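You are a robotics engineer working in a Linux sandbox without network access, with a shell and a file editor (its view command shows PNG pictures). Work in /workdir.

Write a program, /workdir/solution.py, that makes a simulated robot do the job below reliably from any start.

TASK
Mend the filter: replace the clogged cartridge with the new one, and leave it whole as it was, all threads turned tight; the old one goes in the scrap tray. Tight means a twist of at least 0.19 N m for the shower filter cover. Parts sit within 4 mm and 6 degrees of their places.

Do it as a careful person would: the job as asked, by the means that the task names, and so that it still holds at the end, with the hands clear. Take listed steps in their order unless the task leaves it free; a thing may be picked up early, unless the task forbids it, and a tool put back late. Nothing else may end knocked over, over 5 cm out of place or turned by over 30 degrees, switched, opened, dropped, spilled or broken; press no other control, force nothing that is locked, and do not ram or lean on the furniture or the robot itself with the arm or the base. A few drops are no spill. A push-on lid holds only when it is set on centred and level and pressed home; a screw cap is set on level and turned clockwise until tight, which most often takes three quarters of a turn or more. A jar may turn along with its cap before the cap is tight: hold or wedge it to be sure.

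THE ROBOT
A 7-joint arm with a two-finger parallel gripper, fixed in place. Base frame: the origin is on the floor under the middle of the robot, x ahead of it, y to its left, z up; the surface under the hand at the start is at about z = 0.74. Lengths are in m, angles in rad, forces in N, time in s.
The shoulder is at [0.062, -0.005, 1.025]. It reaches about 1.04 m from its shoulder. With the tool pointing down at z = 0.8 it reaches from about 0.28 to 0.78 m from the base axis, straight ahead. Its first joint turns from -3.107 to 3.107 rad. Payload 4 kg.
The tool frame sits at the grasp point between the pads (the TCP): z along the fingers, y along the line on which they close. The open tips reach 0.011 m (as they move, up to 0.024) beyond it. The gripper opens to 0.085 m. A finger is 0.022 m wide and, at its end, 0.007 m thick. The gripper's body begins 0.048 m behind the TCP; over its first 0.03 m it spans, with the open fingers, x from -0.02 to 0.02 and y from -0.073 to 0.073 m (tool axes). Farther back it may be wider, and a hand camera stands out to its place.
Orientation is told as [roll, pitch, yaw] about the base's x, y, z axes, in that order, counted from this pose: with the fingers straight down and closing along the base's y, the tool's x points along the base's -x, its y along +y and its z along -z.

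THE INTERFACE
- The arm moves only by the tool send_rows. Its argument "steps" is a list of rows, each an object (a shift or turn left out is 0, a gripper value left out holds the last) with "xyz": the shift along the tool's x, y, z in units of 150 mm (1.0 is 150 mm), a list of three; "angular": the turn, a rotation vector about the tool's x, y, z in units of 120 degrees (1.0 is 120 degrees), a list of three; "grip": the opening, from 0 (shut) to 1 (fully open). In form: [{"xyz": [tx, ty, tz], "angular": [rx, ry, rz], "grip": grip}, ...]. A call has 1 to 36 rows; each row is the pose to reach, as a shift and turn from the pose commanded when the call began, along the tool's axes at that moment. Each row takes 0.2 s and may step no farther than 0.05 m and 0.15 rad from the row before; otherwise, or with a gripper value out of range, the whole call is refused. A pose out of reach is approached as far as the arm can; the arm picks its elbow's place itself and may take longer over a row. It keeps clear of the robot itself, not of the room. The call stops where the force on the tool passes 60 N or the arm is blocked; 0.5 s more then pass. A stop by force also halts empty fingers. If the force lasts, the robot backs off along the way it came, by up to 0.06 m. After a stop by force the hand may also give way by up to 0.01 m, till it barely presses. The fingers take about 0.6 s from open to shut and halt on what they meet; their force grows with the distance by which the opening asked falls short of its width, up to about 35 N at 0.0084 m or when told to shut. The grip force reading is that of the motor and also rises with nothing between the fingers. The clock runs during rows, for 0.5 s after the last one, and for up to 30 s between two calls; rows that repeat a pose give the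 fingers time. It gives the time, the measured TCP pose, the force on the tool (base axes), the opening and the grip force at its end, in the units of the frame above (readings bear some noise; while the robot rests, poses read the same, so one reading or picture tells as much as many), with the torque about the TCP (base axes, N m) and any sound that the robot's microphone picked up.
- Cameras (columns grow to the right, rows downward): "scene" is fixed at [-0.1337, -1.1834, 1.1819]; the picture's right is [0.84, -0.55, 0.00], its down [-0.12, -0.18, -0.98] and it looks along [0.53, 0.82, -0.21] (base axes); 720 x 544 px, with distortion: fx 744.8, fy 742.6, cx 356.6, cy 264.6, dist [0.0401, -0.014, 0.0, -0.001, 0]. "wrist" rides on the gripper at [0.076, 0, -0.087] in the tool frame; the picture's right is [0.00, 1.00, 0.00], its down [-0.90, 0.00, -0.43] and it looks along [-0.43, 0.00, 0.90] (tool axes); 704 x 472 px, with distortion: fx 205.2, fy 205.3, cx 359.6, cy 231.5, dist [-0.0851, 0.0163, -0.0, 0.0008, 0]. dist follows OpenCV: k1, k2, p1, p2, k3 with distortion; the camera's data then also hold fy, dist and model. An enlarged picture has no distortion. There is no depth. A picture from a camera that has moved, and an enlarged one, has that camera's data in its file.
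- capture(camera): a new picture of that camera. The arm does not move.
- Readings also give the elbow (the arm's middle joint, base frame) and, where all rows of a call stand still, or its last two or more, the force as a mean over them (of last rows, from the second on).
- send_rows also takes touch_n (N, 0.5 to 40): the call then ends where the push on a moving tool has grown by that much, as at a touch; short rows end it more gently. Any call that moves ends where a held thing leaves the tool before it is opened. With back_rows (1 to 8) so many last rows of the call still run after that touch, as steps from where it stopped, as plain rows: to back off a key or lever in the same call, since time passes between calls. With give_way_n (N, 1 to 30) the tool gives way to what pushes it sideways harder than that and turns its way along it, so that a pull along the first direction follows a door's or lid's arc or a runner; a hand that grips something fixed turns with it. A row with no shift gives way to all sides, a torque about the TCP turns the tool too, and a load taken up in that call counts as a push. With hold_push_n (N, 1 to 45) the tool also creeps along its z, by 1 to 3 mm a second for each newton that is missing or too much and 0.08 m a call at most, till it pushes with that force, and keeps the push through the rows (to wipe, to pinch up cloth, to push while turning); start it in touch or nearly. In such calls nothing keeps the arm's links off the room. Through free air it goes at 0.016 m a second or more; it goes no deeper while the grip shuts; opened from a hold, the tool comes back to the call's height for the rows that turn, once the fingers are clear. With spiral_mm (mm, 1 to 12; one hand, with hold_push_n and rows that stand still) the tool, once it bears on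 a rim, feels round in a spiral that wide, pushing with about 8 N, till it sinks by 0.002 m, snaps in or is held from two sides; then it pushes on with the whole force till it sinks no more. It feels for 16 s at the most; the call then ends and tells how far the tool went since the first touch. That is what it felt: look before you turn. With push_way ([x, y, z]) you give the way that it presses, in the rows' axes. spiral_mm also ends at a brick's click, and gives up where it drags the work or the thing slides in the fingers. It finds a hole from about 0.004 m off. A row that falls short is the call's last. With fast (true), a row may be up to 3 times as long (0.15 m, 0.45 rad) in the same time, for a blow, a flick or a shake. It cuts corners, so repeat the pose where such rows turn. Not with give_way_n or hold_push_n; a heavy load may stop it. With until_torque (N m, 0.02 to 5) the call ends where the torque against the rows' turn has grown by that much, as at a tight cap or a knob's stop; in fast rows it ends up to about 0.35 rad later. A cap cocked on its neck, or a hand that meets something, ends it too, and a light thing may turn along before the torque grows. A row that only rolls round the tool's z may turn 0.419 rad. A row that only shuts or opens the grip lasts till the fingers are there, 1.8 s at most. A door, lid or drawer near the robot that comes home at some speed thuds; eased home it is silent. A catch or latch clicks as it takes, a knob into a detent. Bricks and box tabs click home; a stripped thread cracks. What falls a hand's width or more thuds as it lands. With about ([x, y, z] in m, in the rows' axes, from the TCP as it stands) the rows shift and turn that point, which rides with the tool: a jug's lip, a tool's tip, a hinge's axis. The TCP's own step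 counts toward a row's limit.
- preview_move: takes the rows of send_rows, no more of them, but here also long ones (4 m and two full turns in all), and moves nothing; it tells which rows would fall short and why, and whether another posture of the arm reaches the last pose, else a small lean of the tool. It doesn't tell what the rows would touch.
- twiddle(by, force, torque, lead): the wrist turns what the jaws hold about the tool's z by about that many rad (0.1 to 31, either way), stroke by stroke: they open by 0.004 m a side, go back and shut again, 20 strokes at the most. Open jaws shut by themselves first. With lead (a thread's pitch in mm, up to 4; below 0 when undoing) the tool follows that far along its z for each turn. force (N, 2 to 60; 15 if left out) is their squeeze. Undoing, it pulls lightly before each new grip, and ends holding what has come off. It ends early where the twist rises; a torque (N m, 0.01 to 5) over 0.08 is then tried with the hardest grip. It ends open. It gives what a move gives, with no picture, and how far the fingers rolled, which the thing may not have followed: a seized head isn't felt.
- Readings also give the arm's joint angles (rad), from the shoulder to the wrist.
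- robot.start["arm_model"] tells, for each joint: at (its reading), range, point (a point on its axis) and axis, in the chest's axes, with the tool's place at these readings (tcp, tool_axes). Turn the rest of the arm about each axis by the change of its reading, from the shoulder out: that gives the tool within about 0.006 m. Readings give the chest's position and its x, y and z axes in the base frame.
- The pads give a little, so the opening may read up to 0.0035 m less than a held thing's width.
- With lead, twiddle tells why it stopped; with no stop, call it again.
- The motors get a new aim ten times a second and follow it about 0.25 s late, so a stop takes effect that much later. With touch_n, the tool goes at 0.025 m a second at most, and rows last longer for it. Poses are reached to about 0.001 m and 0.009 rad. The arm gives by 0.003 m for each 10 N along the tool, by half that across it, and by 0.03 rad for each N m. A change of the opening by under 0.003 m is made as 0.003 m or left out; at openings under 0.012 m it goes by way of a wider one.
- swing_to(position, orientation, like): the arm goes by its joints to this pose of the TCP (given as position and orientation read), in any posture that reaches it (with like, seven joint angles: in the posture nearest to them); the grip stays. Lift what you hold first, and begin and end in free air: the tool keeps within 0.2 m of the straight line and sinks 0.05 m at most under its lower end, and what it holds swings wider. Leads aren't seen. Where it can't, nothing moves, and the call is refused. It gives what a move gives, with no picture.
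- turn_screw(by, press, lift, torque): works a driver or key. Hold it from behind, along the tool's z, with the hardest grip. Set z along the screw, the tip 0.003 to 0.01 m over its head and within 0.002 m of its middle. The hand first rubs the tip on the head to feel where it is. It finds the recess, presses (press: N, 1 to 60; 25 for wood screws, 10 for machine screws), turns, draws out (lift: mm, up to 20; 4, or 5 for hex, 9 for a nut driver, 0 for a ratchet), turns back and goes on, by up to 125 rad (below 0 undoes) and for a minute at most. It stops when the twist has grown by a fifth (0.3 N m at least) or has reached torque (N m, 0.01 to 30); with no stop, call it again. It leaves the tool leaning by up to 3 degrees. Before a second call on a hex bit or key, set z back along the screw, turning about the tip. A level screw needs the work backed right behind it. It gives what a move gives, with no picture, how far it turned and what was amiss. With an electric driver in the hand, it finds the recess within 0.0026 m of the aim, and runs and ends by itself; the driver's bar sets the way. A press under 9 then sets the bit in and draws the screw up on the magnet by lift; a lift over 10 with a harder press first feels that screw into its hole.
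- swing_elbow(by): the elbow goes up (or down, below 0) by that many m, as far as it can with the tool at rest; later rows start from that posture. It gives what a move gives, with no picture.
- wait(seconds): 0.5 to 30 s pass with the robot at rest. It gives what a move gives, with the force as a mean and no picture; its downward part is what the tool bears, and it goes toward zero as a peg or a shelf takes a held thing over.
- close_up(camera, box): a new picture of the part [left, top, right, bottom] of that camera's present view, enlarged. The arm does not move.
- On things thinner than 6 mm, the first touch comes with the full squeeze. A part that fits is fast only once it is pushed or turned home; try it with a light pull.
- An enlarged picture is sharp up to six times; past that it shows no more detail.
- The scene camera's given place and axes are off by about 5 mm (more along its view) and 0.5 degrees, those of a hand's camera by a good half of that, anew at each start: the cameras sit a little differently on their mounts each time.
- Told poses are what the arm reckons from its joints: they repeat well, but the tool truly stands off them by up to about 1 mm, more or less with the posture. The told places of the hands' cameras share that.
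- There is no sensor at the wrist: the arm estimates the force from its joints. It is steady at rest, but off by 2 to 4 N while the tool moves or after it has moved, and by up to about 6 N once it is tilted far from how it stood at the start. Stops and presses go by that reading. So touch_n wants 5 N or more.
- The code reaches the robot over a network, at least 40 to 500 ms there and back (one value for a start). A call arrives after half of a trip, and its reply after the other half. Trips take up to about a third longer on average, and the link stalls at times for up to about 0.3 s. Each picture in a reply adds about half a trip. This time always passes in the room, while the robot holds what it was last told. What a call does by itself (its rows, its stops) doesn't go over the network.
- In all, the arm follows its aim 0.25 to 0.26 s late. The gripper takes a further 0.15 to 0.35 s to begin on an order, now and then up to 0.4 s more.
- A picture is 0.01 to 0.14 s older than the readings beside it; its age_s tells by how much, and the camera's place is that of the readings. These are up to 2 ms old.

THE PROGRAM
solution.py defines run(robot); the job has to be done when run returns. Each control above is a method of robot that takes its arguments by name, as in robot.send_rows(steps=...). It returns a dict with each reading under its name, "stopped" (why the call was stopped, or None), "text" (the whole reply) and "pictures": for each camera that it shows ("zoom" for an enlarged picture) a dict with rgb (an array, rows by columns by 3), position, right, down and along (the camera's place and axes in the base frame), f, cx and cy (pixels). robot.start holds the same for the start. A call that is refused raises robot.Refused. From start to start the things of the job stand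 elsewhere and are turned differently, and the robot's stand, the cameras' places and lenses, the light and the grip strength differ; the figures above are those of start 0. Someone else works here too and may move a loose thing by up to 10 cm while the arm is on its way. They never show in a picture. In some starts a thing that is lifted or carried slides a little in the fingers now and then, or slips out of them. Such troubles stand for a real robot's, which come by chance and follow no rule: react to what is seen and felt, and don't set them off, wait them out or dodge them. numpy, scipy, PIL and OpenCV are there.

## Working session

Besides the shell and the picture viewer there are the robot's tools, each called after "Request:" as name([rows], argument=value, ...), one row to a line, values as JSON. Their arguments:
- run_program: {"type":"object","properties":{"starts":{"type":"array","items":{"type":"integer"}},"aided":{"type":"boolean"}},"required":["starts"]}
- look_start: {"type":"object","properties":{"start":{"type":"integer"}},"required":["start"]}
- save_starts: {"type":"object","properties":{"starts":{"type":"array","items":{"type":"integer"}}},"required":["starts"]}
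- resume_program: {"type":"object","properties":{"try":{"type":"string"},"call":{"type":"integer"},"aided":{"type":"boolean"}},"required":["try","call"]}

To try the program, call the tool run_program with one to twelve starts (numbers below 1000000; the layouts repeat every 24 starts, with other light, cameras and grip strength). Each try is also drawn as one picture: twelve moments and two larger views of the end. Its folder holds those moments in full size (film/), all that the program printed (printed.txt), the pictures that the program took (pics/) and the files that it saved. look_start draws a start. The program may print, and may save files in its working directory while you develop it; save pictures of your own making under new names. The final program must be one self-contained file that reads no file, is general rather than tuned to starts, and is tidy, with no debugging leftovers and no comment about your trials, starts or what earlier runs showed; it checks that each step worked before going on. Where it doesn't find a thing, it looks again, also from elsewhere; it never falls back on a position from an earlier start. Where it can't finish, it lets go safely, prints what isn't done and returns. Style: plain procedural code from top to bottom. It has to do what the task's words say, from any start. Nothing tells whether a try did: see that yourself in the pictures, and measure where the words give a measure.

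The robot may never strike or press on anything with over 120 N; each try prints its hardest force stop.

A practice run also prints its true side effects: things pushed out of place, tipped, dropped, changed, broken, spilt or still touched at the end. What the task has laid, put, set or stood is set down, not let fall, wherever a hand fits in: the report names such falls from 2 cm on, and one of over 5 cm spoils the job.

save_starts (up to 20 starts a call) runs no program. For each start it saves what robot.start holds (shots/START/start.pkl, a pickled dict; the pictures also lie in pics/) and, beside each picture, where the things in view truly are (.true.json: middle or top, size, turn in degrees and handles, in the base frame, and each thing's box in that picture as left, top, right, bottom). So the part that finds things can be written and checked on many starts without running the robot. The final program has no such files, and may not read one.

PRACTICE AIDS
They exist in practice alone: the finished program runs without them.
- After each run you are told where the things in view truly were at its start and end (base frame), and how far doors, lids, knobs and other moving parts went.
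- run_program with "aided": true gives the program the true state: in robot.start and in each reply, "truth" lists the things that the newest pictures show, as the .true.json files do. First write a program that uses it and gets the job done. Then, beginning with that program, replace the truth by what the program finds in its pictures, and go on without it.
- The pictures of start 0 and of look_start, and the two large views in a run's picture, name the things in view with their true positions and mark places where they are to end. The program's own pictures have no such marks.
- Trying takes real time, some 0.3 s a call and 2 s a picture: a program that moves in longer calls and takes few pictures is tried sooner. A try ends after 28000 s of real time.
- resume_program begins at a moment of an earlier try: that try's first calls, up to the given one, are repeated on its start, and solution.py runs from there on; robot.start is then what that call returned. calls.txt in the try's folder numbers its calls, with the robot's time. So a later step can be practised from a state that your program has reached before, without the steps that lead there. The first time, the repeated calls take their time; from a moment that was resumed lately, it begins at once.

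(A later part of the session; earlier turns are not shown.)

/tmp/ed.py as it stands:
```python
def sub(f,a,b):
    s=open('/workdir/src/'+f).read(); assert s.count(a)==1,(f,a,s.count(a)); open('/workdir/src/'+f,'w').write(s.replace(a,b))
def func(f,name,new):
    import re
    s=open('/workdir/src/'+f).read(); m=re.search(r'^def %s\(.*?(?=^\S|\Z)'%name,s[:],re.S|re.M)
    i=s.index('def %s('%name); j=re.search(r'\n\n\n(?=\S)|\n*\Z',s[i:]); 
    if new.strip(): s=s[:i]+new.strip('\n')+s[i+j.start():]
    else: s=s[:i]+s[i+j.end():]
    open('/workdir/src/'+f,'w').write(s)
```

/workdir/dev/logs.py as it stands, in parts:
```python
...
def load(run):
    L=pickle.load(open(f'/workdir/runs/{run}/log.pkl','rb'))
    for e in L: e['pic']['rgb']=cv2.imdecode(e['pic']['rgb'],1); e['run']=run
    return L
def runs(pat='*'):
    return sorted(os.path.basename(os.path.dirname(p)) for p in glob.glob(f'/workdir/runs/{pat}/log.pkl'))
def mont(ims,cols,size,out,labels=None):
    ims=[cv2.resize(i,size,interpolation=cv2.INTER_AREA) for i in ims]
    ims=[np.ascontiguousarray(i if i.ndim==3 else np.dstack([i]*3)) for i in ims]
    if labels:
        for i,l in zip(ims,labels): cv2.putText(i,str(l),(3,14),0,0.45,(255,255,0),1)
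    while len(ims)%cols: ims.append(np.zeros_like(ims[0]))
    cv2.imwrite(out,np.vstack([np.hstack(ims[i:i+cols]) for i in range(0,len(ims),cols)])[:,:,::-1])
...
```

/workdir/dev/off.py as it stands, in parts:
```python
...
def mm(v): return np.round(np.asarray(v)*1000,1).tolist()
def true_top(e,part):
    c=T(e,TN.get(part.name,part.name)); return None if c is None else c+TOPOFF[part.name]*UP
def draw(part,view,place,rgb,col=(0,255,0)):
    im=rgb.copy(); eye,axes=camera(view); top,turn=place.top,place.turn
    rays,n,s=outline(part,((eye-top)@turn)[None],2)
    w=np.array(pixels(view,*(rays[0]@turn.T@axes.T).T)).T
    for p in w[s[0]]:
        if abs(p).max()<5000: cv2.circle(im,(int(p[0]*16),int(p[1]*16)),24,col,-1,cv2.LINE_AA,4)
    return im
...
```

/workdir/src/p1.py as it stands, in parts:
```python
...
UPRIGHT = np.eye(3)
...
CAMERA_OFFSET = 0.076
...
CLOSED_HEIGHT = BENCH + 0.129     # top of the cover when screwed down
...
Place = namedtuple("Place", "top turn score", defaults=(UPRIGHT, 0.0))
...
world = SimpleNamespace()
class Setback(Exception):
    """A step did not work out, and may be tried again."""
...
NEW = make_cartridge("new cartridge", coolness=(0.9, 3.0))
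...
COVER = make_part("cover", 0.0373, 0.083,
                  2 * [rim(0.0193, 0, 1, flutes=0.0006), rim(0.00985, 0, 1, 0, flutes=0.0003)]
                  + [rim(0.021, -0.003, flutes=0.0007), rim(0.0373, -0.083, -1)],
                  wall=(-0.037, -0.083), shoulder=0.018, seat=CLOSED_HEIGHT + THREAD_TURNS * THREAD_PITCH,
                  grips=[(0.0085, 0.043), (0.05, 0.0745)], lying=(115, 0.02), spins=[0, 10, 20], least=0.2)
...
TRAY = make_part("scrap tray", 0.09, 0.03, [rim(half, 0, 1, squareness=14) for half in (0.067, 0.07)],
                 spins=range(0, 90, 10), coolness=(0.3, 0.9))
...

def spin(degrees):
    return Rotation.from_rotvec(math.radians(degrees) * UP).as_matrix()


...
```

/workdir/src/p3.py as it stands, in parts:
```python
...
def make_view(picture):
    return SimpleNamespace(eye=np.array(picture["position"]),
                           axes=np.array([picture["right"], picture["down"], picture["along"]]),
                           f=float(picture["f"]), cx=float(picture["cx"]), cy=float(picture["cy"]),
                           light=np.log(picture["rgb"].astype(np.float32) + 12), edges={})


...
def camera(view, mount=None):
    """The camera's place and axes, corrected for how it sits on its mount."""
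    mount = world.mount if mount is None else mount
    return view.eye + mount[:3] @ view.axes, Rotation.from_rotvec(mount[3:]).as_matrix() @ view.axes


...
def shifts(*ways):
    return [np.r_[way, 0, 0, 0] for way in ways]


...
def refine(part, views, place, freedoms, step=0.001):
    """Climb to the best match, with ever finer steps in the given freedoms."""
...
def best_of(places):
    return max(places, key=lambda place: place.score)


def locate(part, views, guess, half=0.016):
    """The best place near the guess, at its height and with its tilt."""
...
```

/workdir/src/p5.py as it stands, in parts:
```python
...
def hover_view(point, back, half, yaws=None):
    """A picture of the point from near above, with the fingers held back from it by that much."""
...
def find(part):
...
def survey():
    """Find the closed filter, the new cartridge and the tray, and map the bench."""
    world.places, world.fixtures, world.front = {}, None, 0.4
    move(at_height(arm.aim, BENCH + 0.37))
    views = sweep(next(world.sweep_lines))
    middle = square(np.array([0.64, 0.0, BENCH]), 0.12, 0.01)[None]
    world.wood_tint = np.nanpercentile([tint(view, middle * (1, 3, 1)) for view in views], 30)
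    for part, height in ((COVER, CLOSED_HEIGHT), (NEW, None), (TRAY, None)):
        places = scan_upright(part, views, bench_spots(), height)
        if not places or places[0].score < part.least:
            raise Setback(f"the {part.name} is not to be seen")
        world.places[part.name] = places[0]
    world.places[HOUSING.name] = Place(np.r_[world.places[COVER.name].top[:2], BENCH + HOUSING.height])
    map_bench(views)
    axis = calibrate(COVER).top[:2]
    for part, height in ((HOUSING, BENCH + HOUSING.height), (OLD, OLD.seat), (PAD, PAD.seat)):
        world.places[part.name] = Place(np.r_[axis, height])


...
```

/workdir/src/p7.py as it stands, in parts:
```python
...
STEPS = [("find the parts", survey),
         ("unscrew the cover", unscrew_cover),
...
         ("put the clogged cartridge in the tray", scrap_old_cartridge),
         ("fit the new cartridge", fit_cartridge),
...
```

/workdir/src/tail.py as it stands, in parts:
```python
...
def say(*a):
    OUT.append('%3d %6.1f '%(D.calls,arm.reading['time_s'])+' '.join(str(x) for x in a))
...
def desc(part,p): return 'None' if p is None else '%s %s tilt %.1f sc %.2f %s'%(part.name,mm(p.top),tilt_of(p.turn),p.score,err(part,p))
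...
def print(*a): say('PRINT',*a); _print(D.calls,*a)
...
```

```bash
cd /workdir && cat src/p7.py src/tail.py; cat dev/build.sh dev/tr.sh dev/off.py /tmp/ed.py
```

```text
# ---------------------------------------------------------------------------------------------
# The thread

LEFT_YAW, RIGHT_YAW = math.radians(-30), math.radians(-150)
STROKE_RISE = THREAD_PITCH * (LEFT_YAW - RIGHT_YAW) / (2 * np.pi)
COVER_DEPTH, COVER_WIDTH = COVER.grips[0]


def thread_pose(top, yaw):
    return np.r_[top + (PINCH - COVER_DEPTH) * UP, 0.0, 0.0, yaw]


def open_round_cover(top, yaw):
    """Bring the open fingers round the cover's knob."""
    set_fingers(COVER_WIDTH + 0.014)
    travel(thread_pose(top, yaw))
    reach_down(thread_pose(top, yaw))


def stroke(top, rise, from_yaw, to_yaw, turn=0.13, **options):
    """Turn the cover once from yaw to yaw, following the thread; False if the turn was stopped."""
    move(thread_pose(top, from_yaw))
    close_on(COVER, COVER_WIDTH)
    complete = follow(thread_pose(top + rise * UP, to_yaw), 0.01, turn, **options)
    if "crack" in arm.reading["text"]:
        print("The thread cracked.")
    set_fingers(COVER_WIDTH + 0.014)
    return complete


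def unscrew_cover():
    """Undo the cover till it has risen by the whole thread, and somewhat more."""
    for _ in range(4):
        top = find(COVER).top
        left = COVER.seat - top[2]
        open_round_cover(top, RIGHT_YAW)
        for _ in range(2 if left < 0.0013 else math.ceil(left / STROKE_RISE)):
            rise = np.clip(COVER.seat - top[2], 0, STROKE_RISE)
            if not stroke(top, rise, RIGHT_YAW, LEFT_YAW):
                raise Setback("the cover does not turn")
            top = top + rise * UP
        world.places[COVER.name] = Place(top)
        travel(arm.aim)
        if left < 0.0013:
            return
    raise Setback("the cover does not come loose")


def run_cover_down(top):
    """Turn the cover clockwise till it resists, more slowly towards the end."""
    open_round_cover(top, LEFT_YAW)
    for _ in range(3 * THREAD_TURNS + 4):
        turn = 0.13 if top[2] > CLOSED_HEIGHT + 2.5 * STROKE_RISE else 0.06
        if not stroke(top - 0.001 * UP, -STROKE_RISE, LEFT_YAW, RIGHT_YAW, turn, until_torque=0.3):
            break
        top = top - STROKE_RISE * UP
    travel(arm.aim)


def tighten_cover(top):
    """Turn on by small steps till the measured twist is well over what counts as tight."""
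    open_round_cover(top, LEFT_YAW)
    idle = arm.reading["ft_torque"][2]
    close_on(COVER, COVER_WIDTH)
    twist = 0.0
    while twist < TIGHT_TWIST and arm.aim[5] > RIGHT_YAW:
        move(arm.aim - np.r_[0, 0, 0, 0, 0, 0.035])
        twist = abs(arm.reading["ft_torque"][2] - idle)
    set_fingers(COVER_WIDTH + 0.014)
    travel(arm.aim)
    if twist < TIGHT_TWIST:
        raise Setback("the cover is not tight yet")
    print(f"The cover is tightened with {twist:.2f} N m.")


# ---------------------------------------------------------------------------------------------
# The job

def clear_off(part):
    """Have the part stand on the bench, off the filter; its place."""
    place = find_standing(part)
    if not on_filter(place):
        return place
    take(part, place, parking_spots(part))
    if part is PAD and place.top[2] < PAD.seat + 0.005 and tilt_of(place.turn) < 8:
        pry_pad()
    park()
    place = find_standing(part)
    if on_filter(place):
        raise Setback(f"the {part.name} is still on the filter")
    return place


def tray_spots():
    """Spots on the tray's floor, the middle ones first."""
    tray = world.places[TRAY.name]
    offsets = square(0, 0.03, 0.01)
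    tops = (tray.top + offsets @ tray.turn.T) * (1, 1, 0) + (BENCH + 0.004 + OLD.height) * UP
    return np.c_[tops, (np.abs(offsets).max(1) / 0.015) ** 2]


def in_tray(place):
    tray = world.places[TRAY.name]
    return np.abs((place.top - tray.top) @ tray.turn)[:2].max() < 0.045 and place.top[2] < BENCH + OLD.height + 0.01


def scrap_old_cartridge():
    find(TRAY)
    take(OLD, find_standing(OLD), tray_spots())
    lift()
    for _ in range(3):
        top, tray = carry(tray_spots()), world.places[TRAY.name]
        views = [look_wide()]
        world.places[TRAY.name] = best_of([locate(TRAY, views, tray, 0.004)]
                                          + scan_upright(TRAY, views, bench_spots(tray.top, 0.11)))
        if apart(world.places[TRAY.name].top, tray.top) < 0.008:
            break
    let_go(set_down(top))
    place = find(OLD)
    find(TRAY)
    if not in_tray(place):
        raise Setback("the clogged cartridge is not in the tray")


def bring_to_seat(part, base, force=5):
    """Take the part and lower it on the filter, centred on base; the pose in which it would be home."""
    target = np.array([[*base.top[:2], part.seat, 0.0]])
    take(part, clear_off(part), target)
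    lift()
    return set_down(carry(target), force)


def is_fitted(part):
    """Whether the part sits right. If it is on the filter but amiss, it is set aside."""
    if part.name not in world.strayed and not on_filter(world.places[part.name]):
        return False
    if is_seated(part, find(part)):
        return True
    clear_off(part)
    return False


def fit_cartridge():
    if is_fitted(NEW):
        return
    pose = bring_to_seat(NEW, find(HOUSING))
    feel_into_seat(pose)
    let_go(pose)
    check_seat(NEW)


def fit_pad():
    if is_fitted(PAD):
        return
    fit_cartridge()
    pose = bring_to_seat(PAD, world.places[NEW.name], 8)
    move(at_height(arm.aim, pose[2] - 0.007), 0.002)
    move(at_height(arm.aim, pose[2]), 0.004)
    let_go(pose)
    check_seat(PAD)


def check_seat(part):
    if not is_seated(part, find(part)):
        raise Setback(f"the {part.name} does not sit right")


def fit_cover():
    clear_off(COVER)
    fit_pad()
    pose = bring_to_seat(COVER, world.places[HOUSING.name])
    feel_into_seat(pose)
    let_go(pose)
    check_seat(COVER)


def screw_cover():
    place = find(COVER)
    if place.top[2] > CLOSED_HEIGHT + 0.001:
        run_cover_down(place.top)
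        place = find(COVER)
    if place.top[2] > CLOSED_HEIGHT + 0.0015 or tilt_of(place.turn) > 4:
        raise Setback("the cover has not run down its thread")
    tighten_cover(place.top)


def free_hand():
    """Set down what is held, open the fingers and go up clear of everything."""
    for put_away in (park, park, lay_down, lay_down):
        try:
            if arm.hold:
                put_away()
            if world.fixtures is not None:
                set_fingers(max(arm.reading["width"] + 0.012, 0.06))
                travel(arm.aim)
            return True
        except (Setback, arm.robot.Refused) as trouble:
            print(f"While freeing the hand: {trouble}.")
    return False


def attempt(name, step):
    """Do a step, starting it afresh after each setback; False if it cannot be done."""
    for _ in range(6):
        try:
            if step is not survey:
                look_round()
            step()
            return True
        except (Setback, arm.robot.Refused) as trouble:
            print(f"Trying to {name}: {trouble}.")
            if not free_hand():
                break
    return False


STEPS = [("find the parts", survey),
         ("unscrew the cover", unscrew_cover),
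         ("set the cover aside", lambda: clear_off(COVER)),
         ("set the pad aside", lambda: clear_off(PAD)),
         ("put the clogged cartridge in the tray", scrap_old_cartridge),
         ("fit the new cartridge", fit_cartridge),
         ("fit the pad", fit_pad),
         ("set the cover on", fit_cover),
         ("screw the cover tight", screw_cover)]


def run(robot):
    arm.robot, arm.reading, arm.hold = robot, robot.start, None
    arm.aim = np.r_[robot.start["position"], robot.start["orientation"]]
    world.lens = robot.start["pictures"]["wrist"]
    axes = rotation(arm.aim)
    world.camera_eye = (world.lens["position"] - arm.aim[:3]) @ axes
    world.camera_axes = np.array([world.lens[way] for way in ("right", "down", "along")]) @ axes
    world.mount, world.strayed, world.fixtures = np.zeros(6), set(), None
    world.sweep_lines = itertools.cycle((0.58, 0.52, 0.64))

    take_easy_posture()
    set_fingers(FULL_OPENING)
    for number, (name, step) in enumerate(STEPS):
        if not attempt(name, step):
            print("Not done: " + ", ".join(name for name, _ in STEPS[number:]) + ".")
            return
    centre = world.places[HOUSING.name].top
    travel(np.array([0.5, centre[1] + 0.1, BENCH + 0.3, 0.0, 0.0, EASY_YAW]))
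    print("The filter is mended.")


# ===== development tail =====
import time, pickle, traceback
LOG=[]; OUT=[]
TN={'cover':'shower filter cover','pad':'sediment pad','housing':'shower filter housing'}
TOPOFF={'cover':0.042,'pad':0.005,'housing':0.001,'new cartridge':0.0255,'clogged cartridge':0.0255}
D=SimpleNamespace(truth={},calls=0,t0=time.time(),c0=time.process_time())
def say(*a):
    OUT.append('%3d %6.1f '%(D.calls,arm.reading['time_s'])+' '.join(str(x) for x in a))
def mm(v): return np.round(np.asarray(v)*1000,1).tolist()
def err(part,place):
    t=D.truth.get(TN.get(part.name,part.name))
    if not t or place is None: return ''
    if part is TRAY: return 'err %s'%mm(place.top[:2]-t.get('top',t.get('centre'))[:2])
    return 'err %s true tilt %s'%(mm(place.top-place.turn[:,2]*TOPOFF[part.name]-t['centre']),t['tilt'])
def desc(part,p): return 'None' if p is None else '%s %s tilt %.1f sc %.2f %s'%(part.name,mm(p.top),tilt_of(p.turn),p.score,err(part,p))
class Spy:
    def __init__(s,r): s.r=r; s.start=r.start; s.Refused=r.Refused
    def __getattr__(s,n):
        def f(**kw):
            D.calls+=1
            r=getattr(s.r,n)(**kw)
            for t in r.get('truth') or []:
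                if 'centre' in t or 'tray' in t['name'] and 'goal' not in t['name']: D.truth[t['name']]=t
            if n=='close_up':
                p=dict(r['pictures']['zoom']); p['rgb']=cv2.imencode('.jpg',p['rgb'],[1,97])[1]
                LOG.append(dict(tag=D.calls,pic=p,p=arm.reading['position'],o=arm.reading['orientation'],w=arm.reading['width'],truth=r.get('truth'),mount=world.mount.copy(),
                                hold=arm.hold and (arm.hold.part.name,arm.hold.offset,arm.hold.lean),wood=getattr(world,'wood_tint',0)))
            elif n!='preview_move':
                extra=[l for l in r['text'].split('\n') if not l.startswith(('time_s','position','orientation','wrist_force','ft_torque','width','finger_force','joint angles','elbow','chest','truth','mean force','joints allow'))]
                if n!='swing_to' and (r['stopped'] or extra or 'hold_push_n' in kw): say('   ',n,{k:v for k,v in kw.items() if k!='steps'},r['position'],r['orientation'],'F',r['wrist_force'],'T',r['ft_torque'],'w',r['width'],str(extra)[:260])
            elif 'would fall short' in r: say('    preview short',r['text'][:150].replace('\n',' '))
            return r
        return f
def wrap(name,show):
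    f=globals()[name]
    def g(*a,**k):
        try: r=f(*a,**k)
        except Setback as e:
            say(name,'SETBACK',e); raise
        show(r,*a); return r
    globals()[name]=g
wrap('fit',lambda r,part,v,g: say('fit',desc(part,r)))
wrap('calibrate',lambda r,part: say('calib',desc(part,r),'mount',mm(world.mount)))
wrap('gauge_hold',lambda r: say('gauge',desc(arm.hold.part,r),'off',mm(arm.hold.offset),'lean %.1f'%math.degrees(arm.hold.lean),'w',arm.reading['width']))
wrap('plan_grip',lambda r,part,*a: say('grip',part.name,mm(r[0][:3]),np.degrees(r[0][3:]).round().tolist(),'lean %.0f'%math.degrees(r[1].lean)))
wrap('carry',lambda r,*a: say('carried',mm(r),mm(arm.aim[:3]),np.degrees(arm.aim[3:]).round().tolist()))
wrap('set_down',lambda r,*a: say('touch excess',mm(measured()[2]-r[2])))
wrap('search',lambda r,part,*a: say('search',[desc(part,p) for p in r]))
def _mb(r,v):
    say('map front',round(world.front,3),[desc(PARTS[n],p) for n,p in world.places.items()]); np.save('heights.npy',height_map().astype(np.float16))
wrap('map_bench',_mb)
_lr=look_round
def look_round():
    b=dict(world.places); _lr()
    for n,p in world.places.items():
        if p is not b[n]: say('MOVED',mm(b[n].top),desc(PARTS[n],p))
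_at=attempt
def attempt(name,step):
    say('==',name,'real %.0f cpu %.0f'%(time.time()-D.t0,time.process_time()-D.c0)); pickle.dump((arm.aim,{k:(v if k!='places' else {n:tuple(p) for n,p in v.items()}) for k,v in vars(world).items() if k not in('sweep_lines','lens')},name),open('state_%d.pkl'%D.calls,'wb')); return _at(name,step)
_print=print
def print(*a): say('PRINT',*a); _print(D.calls,*a)
MAIN=run
def run(robot):
    try: MAIN(Spy(robot))
    except Exception: _print(traceback.format_exc()[-700:])
    finally:
        say('end real %.0f cpu %.0f'%(time.time()-D.t0,time.process_time()-D.c0)); _print(OUT[-1])
        pickle.dump(dict(world.lens),open('lens.pkl','wb')); pickle.dump(LOG,open('log.pkl','wb')); open('trace.txt','w').write('\n'.join(OUT)+'\n')
def restore(robot,run_dir,call):
    aim,w,name=pickle.load(open('/workdir/runs/%s/state_%d.pkl'%(run_dir,call),'rb'))
    vars(world).update(w); world.places={n:Place(*p) for n,p in w['places'].items()}; world.lens=pickle.load(open('/workdir/runs/%s/lens.pkl'%run_dir,'rb')); arm.robot,arm.hold,arm.aim=robot,None,aim; arm.reading=robot.wait(seconds=0.5); D.calls+=call
    return [n for n,_ in STEPS].index(name)
def go_on(first,last=99):
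    for name,step in STEPS[first:last]:
        if not attempt(name,step): print('FAILED',name); return
#!/bin/bash
cd /workdir/src; cat p[1-7].py $( [ "$1" = final ] || echo ${1:-tail.py} $2 ) > ../solution.py; cd ..; python -c "import ast;ast.parse(open('solution.py').read())"; python -m pyflakes solution.py 2>/dev/null | head; wc -l solution.py
#!/bin/bash
# usage: tr.sh RUN [from call] [to call] [cols]
awk -v a=${2:-0} -v b=${3:-99999} '$1>=a && $1<=b' /workdir/runs/$1/trace.txt | grep -v "send_rows {} .*mean force" | sed -E "s/\"joints allow[^\"]*\",? ?//; s/ +/ /g" | cut -c1-${4:-200}
import sys,time,warnings; warnings.simplefilter('ignore'); sys.path.insert(0,'/workdir/dev')
from logs import *
exec(''.join(open(f'/workdir/src/p{i}.py').read() for i in range(1,8)))
TN={'cover':'shower filter cover','pad':'sediment pad','housing':'shower filter housing'}
TOPOFF={'cover':0.042,'pad':0.005,'housing':0.001,'new cartridge':0.0255,'clogged cartridge':0.0255}
def mm(v): return np.round(np.asarray(v)*1000,1).tolist()
def true_top(e,part):
    c=T(e,TN.get(part.name,part.name)); return None if c is None else c+TOPOFF[part.name]*UP
def draw(part,view,place,rgb,col=(0,255,0)):
    im=rgb.copy(); eye,axes=camera(view); top,turn=place.top,place.turn
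    rays,n,s=outline(part,((eye-top)@turn)[None],2)
    w=np.array(pixels(view,*(rays[0]@turn.T@axes.T).T)).T
    for p in w[s[0]]:
        if abs(p).max()<5000: cv2.circle(im,(int(p[0]*16),int(p[1]*16)),24,col,-1,cv2.LINE_AA,4)
    return im
def setup(e):
    world.mount=e.get('mount',np.zeros(6)); world.wood_tint=e.get('wood',-0.62)
    arm.reading=dict(position=e['p'],orientation=e['o'],width=e['w']); arm.aim=np.r_[e['p'],e['o']]
    if e.get('hold'): arm.hold=Hold(PARTS[e['hold'][0]],e['hold'][1],e['hold'][2],e['w'])
def sub(f,a,b):
    s=open('/workdir/src/'+f).read(); assert s.count(a)==1,(f,a,s.count(a)); open('/workdir/src/'+f,'w').write(s.replace(a,b))
def func(f,name,new):
    import re
    s=open('/workdir/src/'+f).read(); m=re.search(r'^def %s\(.*?(?=^\S|\Z)'%name,s[:],re.S|re.M)
    i=s.index('def %s('%name); j=re.search(r'\n\n\n(?=\S)|\n*\Z',s[i:]); 
    if new.strip(): s=s[:i]+new.strip('\n')+s[i+j.start():]
    else: s=s[:i]+s[i+j.end():]
    open('/workdir/src/'+f,'w').write(s)
```

```bash
cd /workdir && cat dev/logs.py; ls dev runs runs/024_start0; dev/tr.sh 024_start0 0 120 220
```

```text
import pickle,glob,cv2,numpy as np,os
def load(run):
    L=pickle.load(open(f'/workdir/runs/{run}/log.pkl','rb'))
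    for e in L: e['pic']['rgb']=cv2.imdecode(e['pic']['rgb'],1); e['run']=run
    return L
def runs(pat='*'):
    return sorted(os.path.basename(os.path.dirname(p)) for p in glob.glob(f'/workdir/runs/{pat}/log.pkl'))
def mont(ims,cols,size,out,labels=None):
    ims=[cv2.resize(i,size,interpolation=cv2.INTER_AREA) for i in ims]
    ims=[np.ascontiguousarray(i if i.ndim==3 else np.dstack([i]*3)) for i in ims]
    if labels:
        for i,l in zip(ims,labels): cv2.putText(i,str(l),(3,14),0,0.45,(255,255,0),1)
    while len(ims)%cols: ims.append(np.zeros_like(ims[0]))
    cv2.imwrite(out,np.vstack([np.hstack(ims[i:i+cols]) for i in range(0,len(ims),cols)])[:,:,::-1])
def T(e,name,key='centre'):
    for t in e['truth'] or []:
        if t['name']==name and key in t: return np.array(t[key])
dev:
a1.py
build.sh
c1.py
c2.py
e1.py
e2.py
e3.py
e4.py
e5.py
e6.py
e7.py
e8.py
e9.py
lib0.py
logs.py
mont.py
off.py
pr.sh
tr.sh
vis.py

runs:
002_start0
003_start0
004_start0
005_start0
006_start0
007_start0
008_start0
009_start0
010_start0
011_start0
012_start0
013_start0
014_start0
015_start0
016_start1
016_start10
017_start1
018_start10
018_start18
018_start2
018_start3
018_start4
018_start5
018_start6
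018_start7
019_start0
019_start1
019_start10
019_start12
019_start14
019_start16
019_start18
019_start2
019_start3
019_start4
019_start5
019_start8
020_start0
021_start0
021_start4
022_start0
022_start2
022_start4
023_start0
023_start2
023_start4
024_start0
024_start2
024_start4

runs/024_start0:
calls.txt
film
film.png
heights.npy
lens.pkl
log.pkl
pics
printed.txt
solution.py
state_2.pkl
state_23.pkl
state_77.pkl
trace.txt
 2 4.5 == find the parts real 3 cpu 0
 11 15.9 map front 0.425 ['cover [611.9, -50.0, 869.0] tilt 0.0 sc 0.36 err [-3.1, 0.0, 0.0] true tilt 0', 'new cartridge [513.9, -98.7, 799.0] tilt 0.0 sc 0.57 err [-3.1, 0.3, 0.5] true tilt 0', 'scrap tray [617.9, 270.
 23 43.4 calib cover [614.3, -49.3, 869.0] tilt 0.0 sc 0.28 err [-0.7, 0.7, 0.0] true tilt 0 mount [3.8, -1.0, -1.1, -0.5, 0.0, -2.6]
 23 43.4 == unscrew the cover real 58 cpu 15
 33 57.8 fit cover [614.4, -48.3, 872.5] tilt 0.0 sc 0.48 err [-0.6, 1.7, 3.5] true tilt 0
 63 124.5 fit cover [614.6, -48.3, 874.9] tilt 0.0 sc 0.46 err [-0.4, 1.7, 2.9] true tilt 0
 77 158.4 == set the cover aside real 183 cpu 19
 87 171.2 fit cover [614.7, -48.2, 876.6] tilt 0.0 sc 0.46 err [-0.3, 1.8, 3.6] true tilt 0
 88 171.2 grip cover [614.7, -48.2, 881.1] [-0.0, 0.0, -90.0] lean 0
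 97 186.4 gauge cover [612.9, -47.0, 934.1] tilt 1.0 sc 0.42 err [-0.9, 2.7, 4.1] true tilt 0 off [0.9, -1.2, 4.6] lean -1.1 w 0.0439
 99 192.1 carried [719.3, 55.7, 823.0] [720.6, 54.9, 865.6] [0.0, -1.0, -90.0]
100 192.1 gauge cover [719.1, 54.7, 871.1] tilt 0.3 sc 0.47 err [-0.7, 2.8, 3.1] true tilt 1 off [0.6, -1.4, 4.8] lean -1.2 w 0.0439
104 197.5 send_rows {'touch_n': 5} [0.7223, 0.0551, 0.8675] [0.007, -0.019, -1.573] F [-1.1, -0.8, -2.7] T [0.16, -0.11, 0.06] w 0.0439 ["stopped in row 3: the force on the tool changed by as much as was asked; the comma
104 199.0 touch excess 39.7
104 199.0 PRINT Trying to set the cover aside: the cover did not come down to its place.
106 200.3 gauge cover [720.7, 54.4, 870.8] tilt 0.4 sc 0.48 err [-1.1, 2.2, 2.8] true tilt 0 off [-0.9, -1.6, -3.2] lean -0.8 w 0.0439
108 203.6 carried [719.3, 55.7, 823.0] [720.9, 56.5, 857.7] [0.0, -1.0, -90.0]
109 203.6 gauge cover [720.8, 54.2, 870.9] tilt 0.4 sc 0.49 err [-0.9, 2.1, 3.9] true tilt 0 off [-0.7, -1.5, -3.5] lean -0.8 w 0.0439
113 208.9 send_rows {'touch_n': 5} [0.7228, 0.0561, 0.8675] [0.003, -0.014, -1.572] F [-1.8, -0.2, -0.5] T [-0.05, -0.01, 0.0] w 0.0439 ["stopped in row 3: the force on the tool changed by as much as was asked; the comma
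113 210.2 touch excess 48.0
113 210.2 PRINT While freeing the hand: the cover did not come down to its place.
115 211.6 gauge cover [721.4, 55.3, 870.8] tilt 0.5 sc 0.49 err [-1.5, 2.0, 2.8] true tilt 0 off [-0.7, -1.5, -3.2] lean -0.4 w 0.0439
117 214.5 carried [719.3, 55.7, 823.0] [720.8, 56.4, 857.7] [0.0, -0.0, -90.0]
118 214.5 gauge cover [721.3, 55.1, 870.5] tilt 0.5 sc 0.50 err [-1.4, 1.9, 3.5] true tilt 0 off [-0.9, -1.5, -3.1] lean -0.4 w 0.0439
```

```bash
cd /workdir && for r in runs/02[1-4]*; do echo $r; grep -E "calib|map front" $r/trace.txt | cut -c1-260; done
```

```text
runs/021_start0
 11   16.1 map front 0.425 ['cover [611.9, -49.9, 869.0] tilt 0.0 sc 0.35 err [-3.1, 0.1, 0.0] true tilt 0', 'new cartridge [513.9, -98.7, 799.0] tilt 0.0 sc 0.57 err [-3.1, 0.3, 0.5] true tilt 0', 'scrap tray [617.8, 270.6, 770.0] tilt 0.0 sc 0.57 err [-2.2, 
 23   58.6 calib cover [614.6, -50.3, 869.0] tilt 0.0 sc 0.36 err [-0.4, -0.3, 0.0] true tilt 0 mount [4.0, -1.0, 2.8, -0.5, -0.8, -0.6]
runs/021_start4
 11   22.3 map front 0.38 ['cover [564.9, 1.0, 869.0] tilt 0.0 sc 0.38 err [-0.1, 1.0, 0.0] true tilt 0', 'new cartridge [769.5, 113.2, 799.0] tilt 0.0 sc 0.55 err [-0.5, 0.3, 0.5] true tilt 0', 'scrap tray [570.0, 320.6, 770.0] tilt 0.0 sc 0.56 err [0.0, 0.6]
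 23   64.9 calib cover [564.0, 0.5, 869.0] tilt 0.0 sc 0.44 err [-1.0, 0.5, 0.0] true tilt 0 mount [-0.8, 1.2, -0.9, 0.5, 0.0, 0.7]
runs/022_start0
 11   15.9 map front 0.425 ['cover [612.0, -50.0, 869.0] tilt 0.0 sc 0.37 err [-3.0, 0.0, 0.0] true tilt 0', 'new cartridge [513.8, -98.7, 799.0] tilt 0.0 sc 0.58 err [-3.2, 0.3, 0.5] true tilt 0', 'scrap tray [617.8, 268.1, 770.0] tilt 0.0 sc 0.53 err [-2.2, 
 23   60.0 calib cover [614.5, -50.4, 869.0] tilt 0.0 sc 0.40 err [-0.5, -0.4, 0.0] true tilt 0 mount [3.7, -0.9, 3.3, -0.4, -2.3, 2.4]
runs/022_start2
 11   18.2 map front 0.53 ['cover [714.8, -98.7, 869.0] tilt 0.0 sc 0.30 err [-0.2, 1.3, 0.0] true tilt 0', 'new cartridge [729.5, -296.1, 799.0] tilt 0.0 sc 0.50 err [-0.5, 1.9, 0.5] true tilt 0', 'scrap tray [719.4, 220.8, 770.0] tilt 0.0 sc 0.57 err [-0.6, 
 23   66.5 calib cover [714.2, -100.7, 869.0] tilt 0.0 sc 0.42 err [-0.8, -0.7, 0.0] true tilt 0 mount [-2.0, 1.2, -0.8, 0.6, 1.8, -1.0]
runs/022_start4
 11   23.6 map front 0.38 ['cover [564.9, 0.9, 869.0] tilt 0.0 sc 0.38 err [-0.1, 0.9, 0.0] true tilt 0', 'new cartridge [769.6, 113.2, 799.0] tilt 0.0 sc 0.56 err [-0.4, 0.3, 0.5] true tilt 0', 'scrap tray [578.2, 320.9, 770.0] tilt 0.0 sc 0.48 err [8.3, 0.9]
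 23   66.3 calib cover [564.3, 0.5, 869.0] tilt 0.0 sc 0.44 err [-0.7, 0.5, 0.0] true tilt 0 mount [-0.5, 1.1, -0.8, 0.5, -0.2, 0.9]
runs/023_start0
 11   15.9 map front 0.425 ['cover [612.0, -49.9, 869.0] tilt 0.0 sc 0.36 err [-3.0, 0.1, 0.0] true tilt 0', 'new cartridge [513.9, -98.7, 799.0] tilt 0.0 sc 0.58 err [-3.1, 0.3, 0.5] true tilt 0', 'scrap tray [617.8, 270.5, 770.0] tilt 0.0 sc 0.56 err [-2.2, 
 23   60.0 calib cover [614.2, -49.9, 869.0] tilt 0.0 sc 0.35 err [-0.8, 0.1, 0.0] true tilt 0 mount [3.4, -0.8, 2.3, -0.5, -0.8, -0.6]
runs/023_start2
 11   18.2 map front 0.53 ['cover [714.8, -98.6, 869.0] tilt 0.0 sc 0.31 err [-0.2, 1.4, 0.0] true tilt 0', 'new cartridge [729.5, -296.2, 799.0] tilt 0.0 sc 0.51 err [-0.5, 1.7, 0.5] true tilt 0', 'scrap tray [719.4, 220.8, 770.0] tilt 0.0 sc 0.60 err [-0.6, 
 23   66.8 calib cover [714.1, -100.7, 869.0] tilt 0.0 sc 0.42 err [-0.9, -0.7, 0.0] true tilt 0 mount [-1.9, 1.2, -0.9, 0.7, 2.2, -1.8]
runs/023_start4
 11   23.6 map front 0.38 ['cover [564.9, 1.0, 869.0] tilt 0.0 sc 0.37 err [-0.1, 1.0, 0.0] true tilt 0', 'new cartridge [769.6, 113.4, 799.0] tilt 0.0 sc 0.57 err [-0.4, 0.4, 0.5] true tilt 0', 'scrap tray [578.1, 321.0, 770.0] tilt 0.0 sc 0.48 err [8.1, 1.0]
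 23   66.3 calib cover [564.3, 0.4, 869.0] tilt 0.0 sc 0.44 err [-0.7, 0.4, 0.0] true tilt 0 mount [-0.4, 1.2, -1.0, 0.5, -0.3, 0.9]
runs/024_start0
 11   15.9 map front 0.425 ['cover [611.9, -50.0, 869.0] tilt 0.0 sc 0.36 err [-3.1, 0.0, 0.0] true tilt 0', 'new cartridge [513.9, -98.7, 799.0] tilt 0.0 sc 0.57 err [-3.1, 0.3, 0.5] true tilt 0', 'scrap tray [617.9, 270.5, 770.0] tilt 0.0 sc 0.56 err [-2.1, 
 23   43.4 calib cover [614.3, -49.3, 869.0] tilt 0.0 sc 0.28 err [-0.7, 0.7, 0.0] true tilt 0 mount [3.8, -1.0, -1.1, -0.5, 0.0, -2.6]
runs/024_start2
 11   18.3 map front 0.53 ['cover [714.8, -98.7, 869.0] tilt 0.0 sc 0.32 err [-0.2, 1.3, 0.0] true tilt 0', 'new cartridge [729.5, -296.0, 799.0] tilt 0.0 sc 0.52 err [-0.5, 2.0, 0.5] true tilt 0', 'scrap tray [719.4, 220.6, 770.0] tilt 0.0 sc 0.57 err [-0.6, 
 23   49.7 calib cover [714.4, -100.8, 869.0] tilt 0.0 sc 0.41 err [-0.6, -0.8, 0.0] true tilt 0 mount [-1.9, 1.2, -0.9, 0.6, 0.5, 0.4]
runs/024_start4
 11   23.6 map front 0.38 ['cover [565.0, 1.1, 869.0] tilt 0.0 sc 0.38 err [0.0, 1.1, 0.0] true tilt 0', 'new cartridge [769.8, 113.5, 799.0] tilt 0.0 sc 0.57 err [-0.2, 0.5, 0.5] true tilt 0', 'scrap tray [578.2, 320.8, 770.0] tilt 0.0 sc 0.48 err [8.3, 0.7]'
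 23   49.4 calib cover [564.4, 0.5, 869.0] tilt 0.0 sc 0.44 err [-0.6, 0.5, 0.0] true tilt 0 mount [-0.5, 1.2, -0.8, 0.5, -1.2, 3.8]
```

```bash
cd /workdir && cat > dev/f1.py <<'EOF'
exec(open('/workdir/dev/off.py').read())
ims=[];lab=[]
for run in ['024_start0','022_start0','024_start2']:
    L=[e for e in load(run) if 11<e['tag']<=23]
    world.mount=np.zeros(6)
    for e in L:
        v=make_view(e['pic']); t=true_top(e,COVER)
        p=locate(COVER,[v],Place(t),0.016)
        print(run,e['tag'],mm(e['p']),np.degrees(e['o']).round(),mm(p.top-t),round(p.score,2),round(math.degrees(math.atan2(p.turn[1,0],p.turn[0,0])),1),e['pic']['rgb'].shape)
        ims.append(draw(COVER,v,p,e['pic']['rgb'])); lab.append('%s %d'%(run,e['tag']))
mont(ims,4,(480,343),'/tmp/m.png',lab)
EOF
python dev/f1.py
```

```text
024_start0 14 [611.5, -126.3, 938.5] [  0.  -0. -90.] [-4.8, -0.8, 0.0] 0.4 -16.1 (474, 704, 3)
024_start0 17 [612.4, -50.5, 939.0] [  -0.    0. -150.] [-3.0, 3.4, 0.0] 0.28 15.2 (474, 704, 3)
024_start0 20 [612.1, -50.9, 939.0] [  0.  -0. -90.] [-5.0, -0.9, 0.0] 0.29 14.8 (474, 704, 3)
024_start0 23 [612.0, -50.4, 938.5] [ -0.  -0. -30.] [-1.5, -3.0, 0.0] 0.26 19.2 (474, 704, 3)
022_start0 14 [611.8, -125.7, 938.3] [ -0.  -0. -90.] [-4.8, -0.5, 0.0] 0.4 13.6 (474, 704, 3)
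022_start0 17 [612.5, -49.9, 938.8] [   0.    0. -150.] [-3.0, 3.1, 0.0] 0.28 15.2 (474, 704, 3)
022_start0 20 [612.2, -49.9, 938.6] [  0.   0. -90.] [-5.2, -1.0, 0.0] 0.28 14.6 (474, 704, 3)
022_start0 23 [612.7, -50.3, 938.7] [  0.   0. -30.] [-1.6, -3.3, 0.0] 0.26 15.6 (474, 704, 3)
024_start2 14 [715.5, -170.0, 938.6] [ -0. -15. -90.] [1.4, -0.1, 0.0] 0.37 -15.4 (474, 704, 3)
024_start2 17 [714.7, -97.0, 939.4] [   0.   15. -150.] [1.5, -2.0, 0.0] 0.32 13.9 (474, 704, 3)
024_start2 20 [715.1, -96.6, 939.0] [ -0. -15. -90.] [1.4, 0.6, 0.0] 0.51 15.0 (474, 704, 3)
024_start2 23 [715.4, -97.1, 939.9] [ -0. -15. -30.] [-0.9, 1.8, 0.0] 0.34 14.0 (474, 704, 3)
```

View /tmp/m.png

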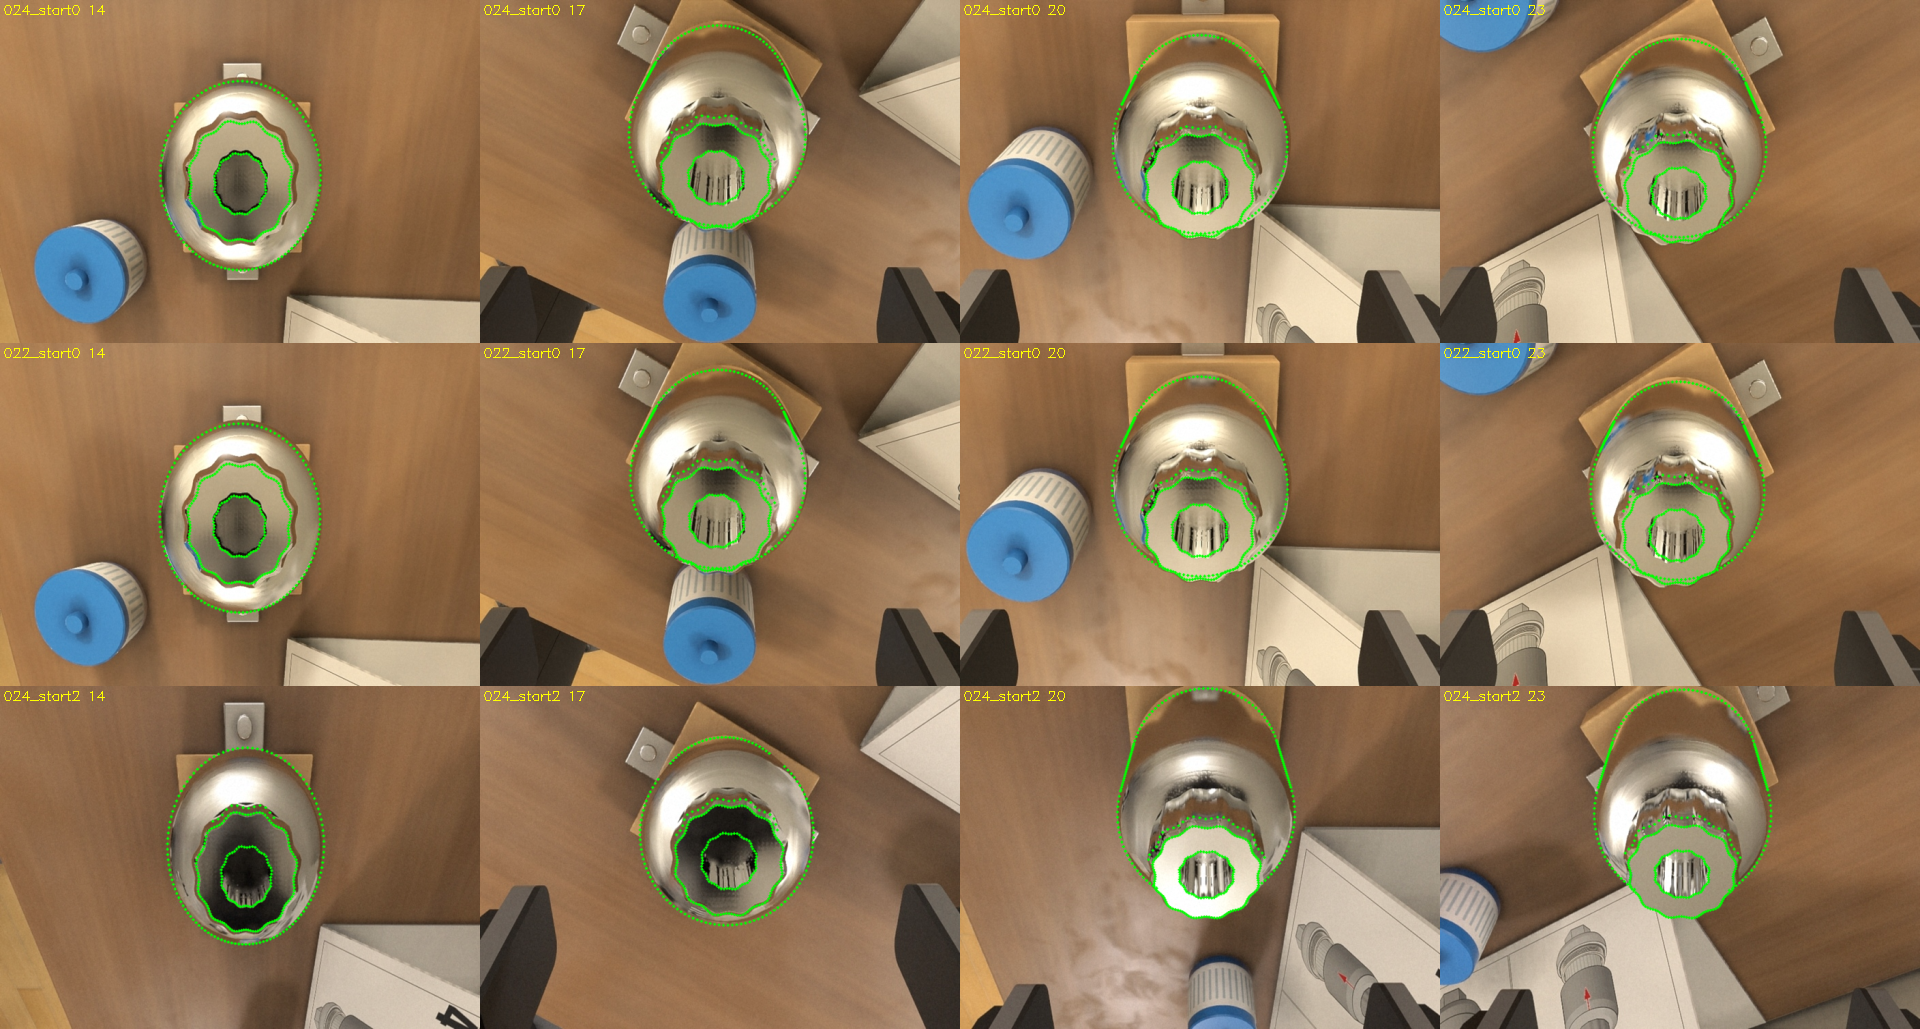

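```bash
cd /workdir && cat > dev/f2.py <<'EOF'
exec(open('/workdir/dev/off.py').read())
def cal(part,views,top,verbose=False):
    world.mount=np.zeros(6)
    def misfit(values, marks):
        point = np.r_[values[6:], top[2]]
        errors=[]
        for view,mark in zip(views,marks):
            eye,axes=camera(view,values[:6])
            error=axes@(point-eye)-mark
            along=mark/np.linalg.norm(mark)
            errors.append((error-0.6*(error@along)*along)/0.0003)
        return np.concatenate(errors + [values[:3] / 0.003, values[3:6] / 0.005])
    for half in (0.016,0.004,0.002):
        marks=[]
        for view in views:
            eye,axes=camera(view)
            ray=(top-eye)/np.linalg.norm(top-eye)
            place=best_of(refine(part,[view],locate(part,[view],Place(top+d*ray),half),shifts(*UPRIGHT)) for d in ((-0.004,0,0.004) if half>0.01 else (0,)))
            marks.append(axes@(place.top-eye))
            if verbose: print('  ',mm(place.top-top),round(place.score,2))
        values = least_squares(misfit, np.r_[world.mount, top[:2]], loss="soft_l1", x_scale=0.001, args=[marks]).x
        world.mount, top = values[:6], np.r_[values[6:], top[2]]
    return locate(part, views, Place(top), 0.002)
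if __name__=='__main__':
  for run in runs('02[1-4]*'):
    LL=load(run); L=[e for e in LL if 11<e['tag']<=23]
    t=true_top(L[0],COVER); t0=time.time()
    p=cal(COVER,[make_view(e['pic']) for e in L],t+(0.002,0.002,0),run=='024_start0')
    L2=[e for e in LL if e['tag']>23][2:4]
    f=refine(COVER,[make_view(e['pic']) for e in L2],p,shifts(*UPRIGHT))
    print(run,mm(p.top-t),round(p.score,2),mm(world.mount),'check',mm(f.top-true_top(L2[0],COVER)),round(f.score,2),'%.1fs'%(time.time()-t0))
EOF
python dev/f2.py
```

```text
021_start0 [-0.6, -0.4, 0.0] 0.38 [3.7, -0.8, 3.2, 0.0, -0.1, -2.4] check [-0.6, -0.4, -0.1] 0.48 3.4s
021_start4 [-0.8, 0.4, 0.0] 0.44 [-0.7, 1.3, -0.4, -0.2, -0.1, 0.9] check [-1.1, -0.0, -0.8] 0.47 3.6s
022_start0 [-0.6, -0.6, 0.0] 0.41 [3.6, -0.7, 3.4, -0.1, -0.9, -0.5] check [-0.6, -0.9, -0.8] 0.47 3.5s
022_start2 [-0.8, -0.7, 0.0] 0.42 [-2.1, 1.3, -0.6, 0.2, 1.5, -1.0] check [-1.2, -1.1, -0.4] 0.48 3.5s
022_start4 [-0.7, 0.5, 0.0] 0.44 [-0.5, 1.2, -0.3, -0.3, -0.3, 1.2] check [-0.7, 0.2, -0.8] 0.47 3.0sTraceback (most recent call last):
  File "/workdir/dev/f2.py", line 30, in <module>
    f=refine(COVER,[make_view(e['pic']) for e in L2],p,shifts(*UPRIGHT))
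  File "<string>", line 396, in refine
IndexError: invalid index to scalar variable.
```

```bash
cd /workdir && cat > /tmp/e.py <<'EOF'
exec(open('/tmp/ed.py').read())
func('p5.py','calibrate','''
def calibrate():
    """Work out how the camera sits on its mount, from views of the closed cover at its known height."""
    top = world.places[COVER.name].top
    stands = [(CAMERA_OFFSET, -90), (0.0, -150), (0.0, -90), (0.0, -30)]
    views = [hover_view(top, back, 0.06, math.radians(yaw)) for back, yaw in stands]

    def sighting(view, half, depths):
        """Where one picture alone puts the top, in the camera's axes."""
        eye, axes = camera(view)
        starts = [locate(COVER, [view], Place(top + depth * unit(top - eye)), half) for depth in depths]
        return axes @ (best_of(refine(COVER, [view], start, shifts(*UPRIGHT)) for start in starts).top - eye)

    def misfit(values, sightings):
        errors = [values[:3] / 0.003, values[3:6] / 0.005]
        for view, seen in zip(views, sightings):
            eye, axes = camera(view, values[:6])
            error = axes @ (np.r_[values[6:], CLOSED_HEIGHT] - eye) - seen
            errors.append((error - 0.6 * (error @ unit(seen)) * unit(seen)) / 0.0003)
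        return np.concatenate(errors)

    for half, depths in ((0.016, (-0.004, 0, 0.004)), (0.004, (0,)), (0.002, (0,))):
        sightings = [sighting(view, half, depths) for view in views]
        values = least_squares(misfit, np.r_[world.mount, top[:2]], loss="soft_l1", x_scale=0.001, args=[sightings]).x
        world.mount, top = values[:6], np.r_[values[6:], CLOSED_HEIGHT]
    place = locate(COVER, views, Place(top), 0.002)
    if place.score < 1.5 * COVER.least:
        world.mount = np.zeros(6)
        raise Setback("the views of the cover do not agree")
    world.places[COVER.name] = place
    return place
''')
sub('p5.py','calibrate(COVER)','calibrate()')
sub('p1.py','''def spin(degrees):''','''def unit(vector):
    return vector / np.linalg.norm(vector)


def spin(degrees):''')
sub('tail.py',"lambda r,part: say('calib',desc(part,r)","lambda r: say('calib',desc(COVER,r)")
EOF
python /tmp/e.py; cat > src/x_survey.py <<'EOF'
STEPS[:]=[STEPS[0],('check',lambda:(find(COVER),find(NEW),find(TRAY)))]
EOF
dev/build.sh tail.py x_survey.py
```

```text
1290 solution.py
```

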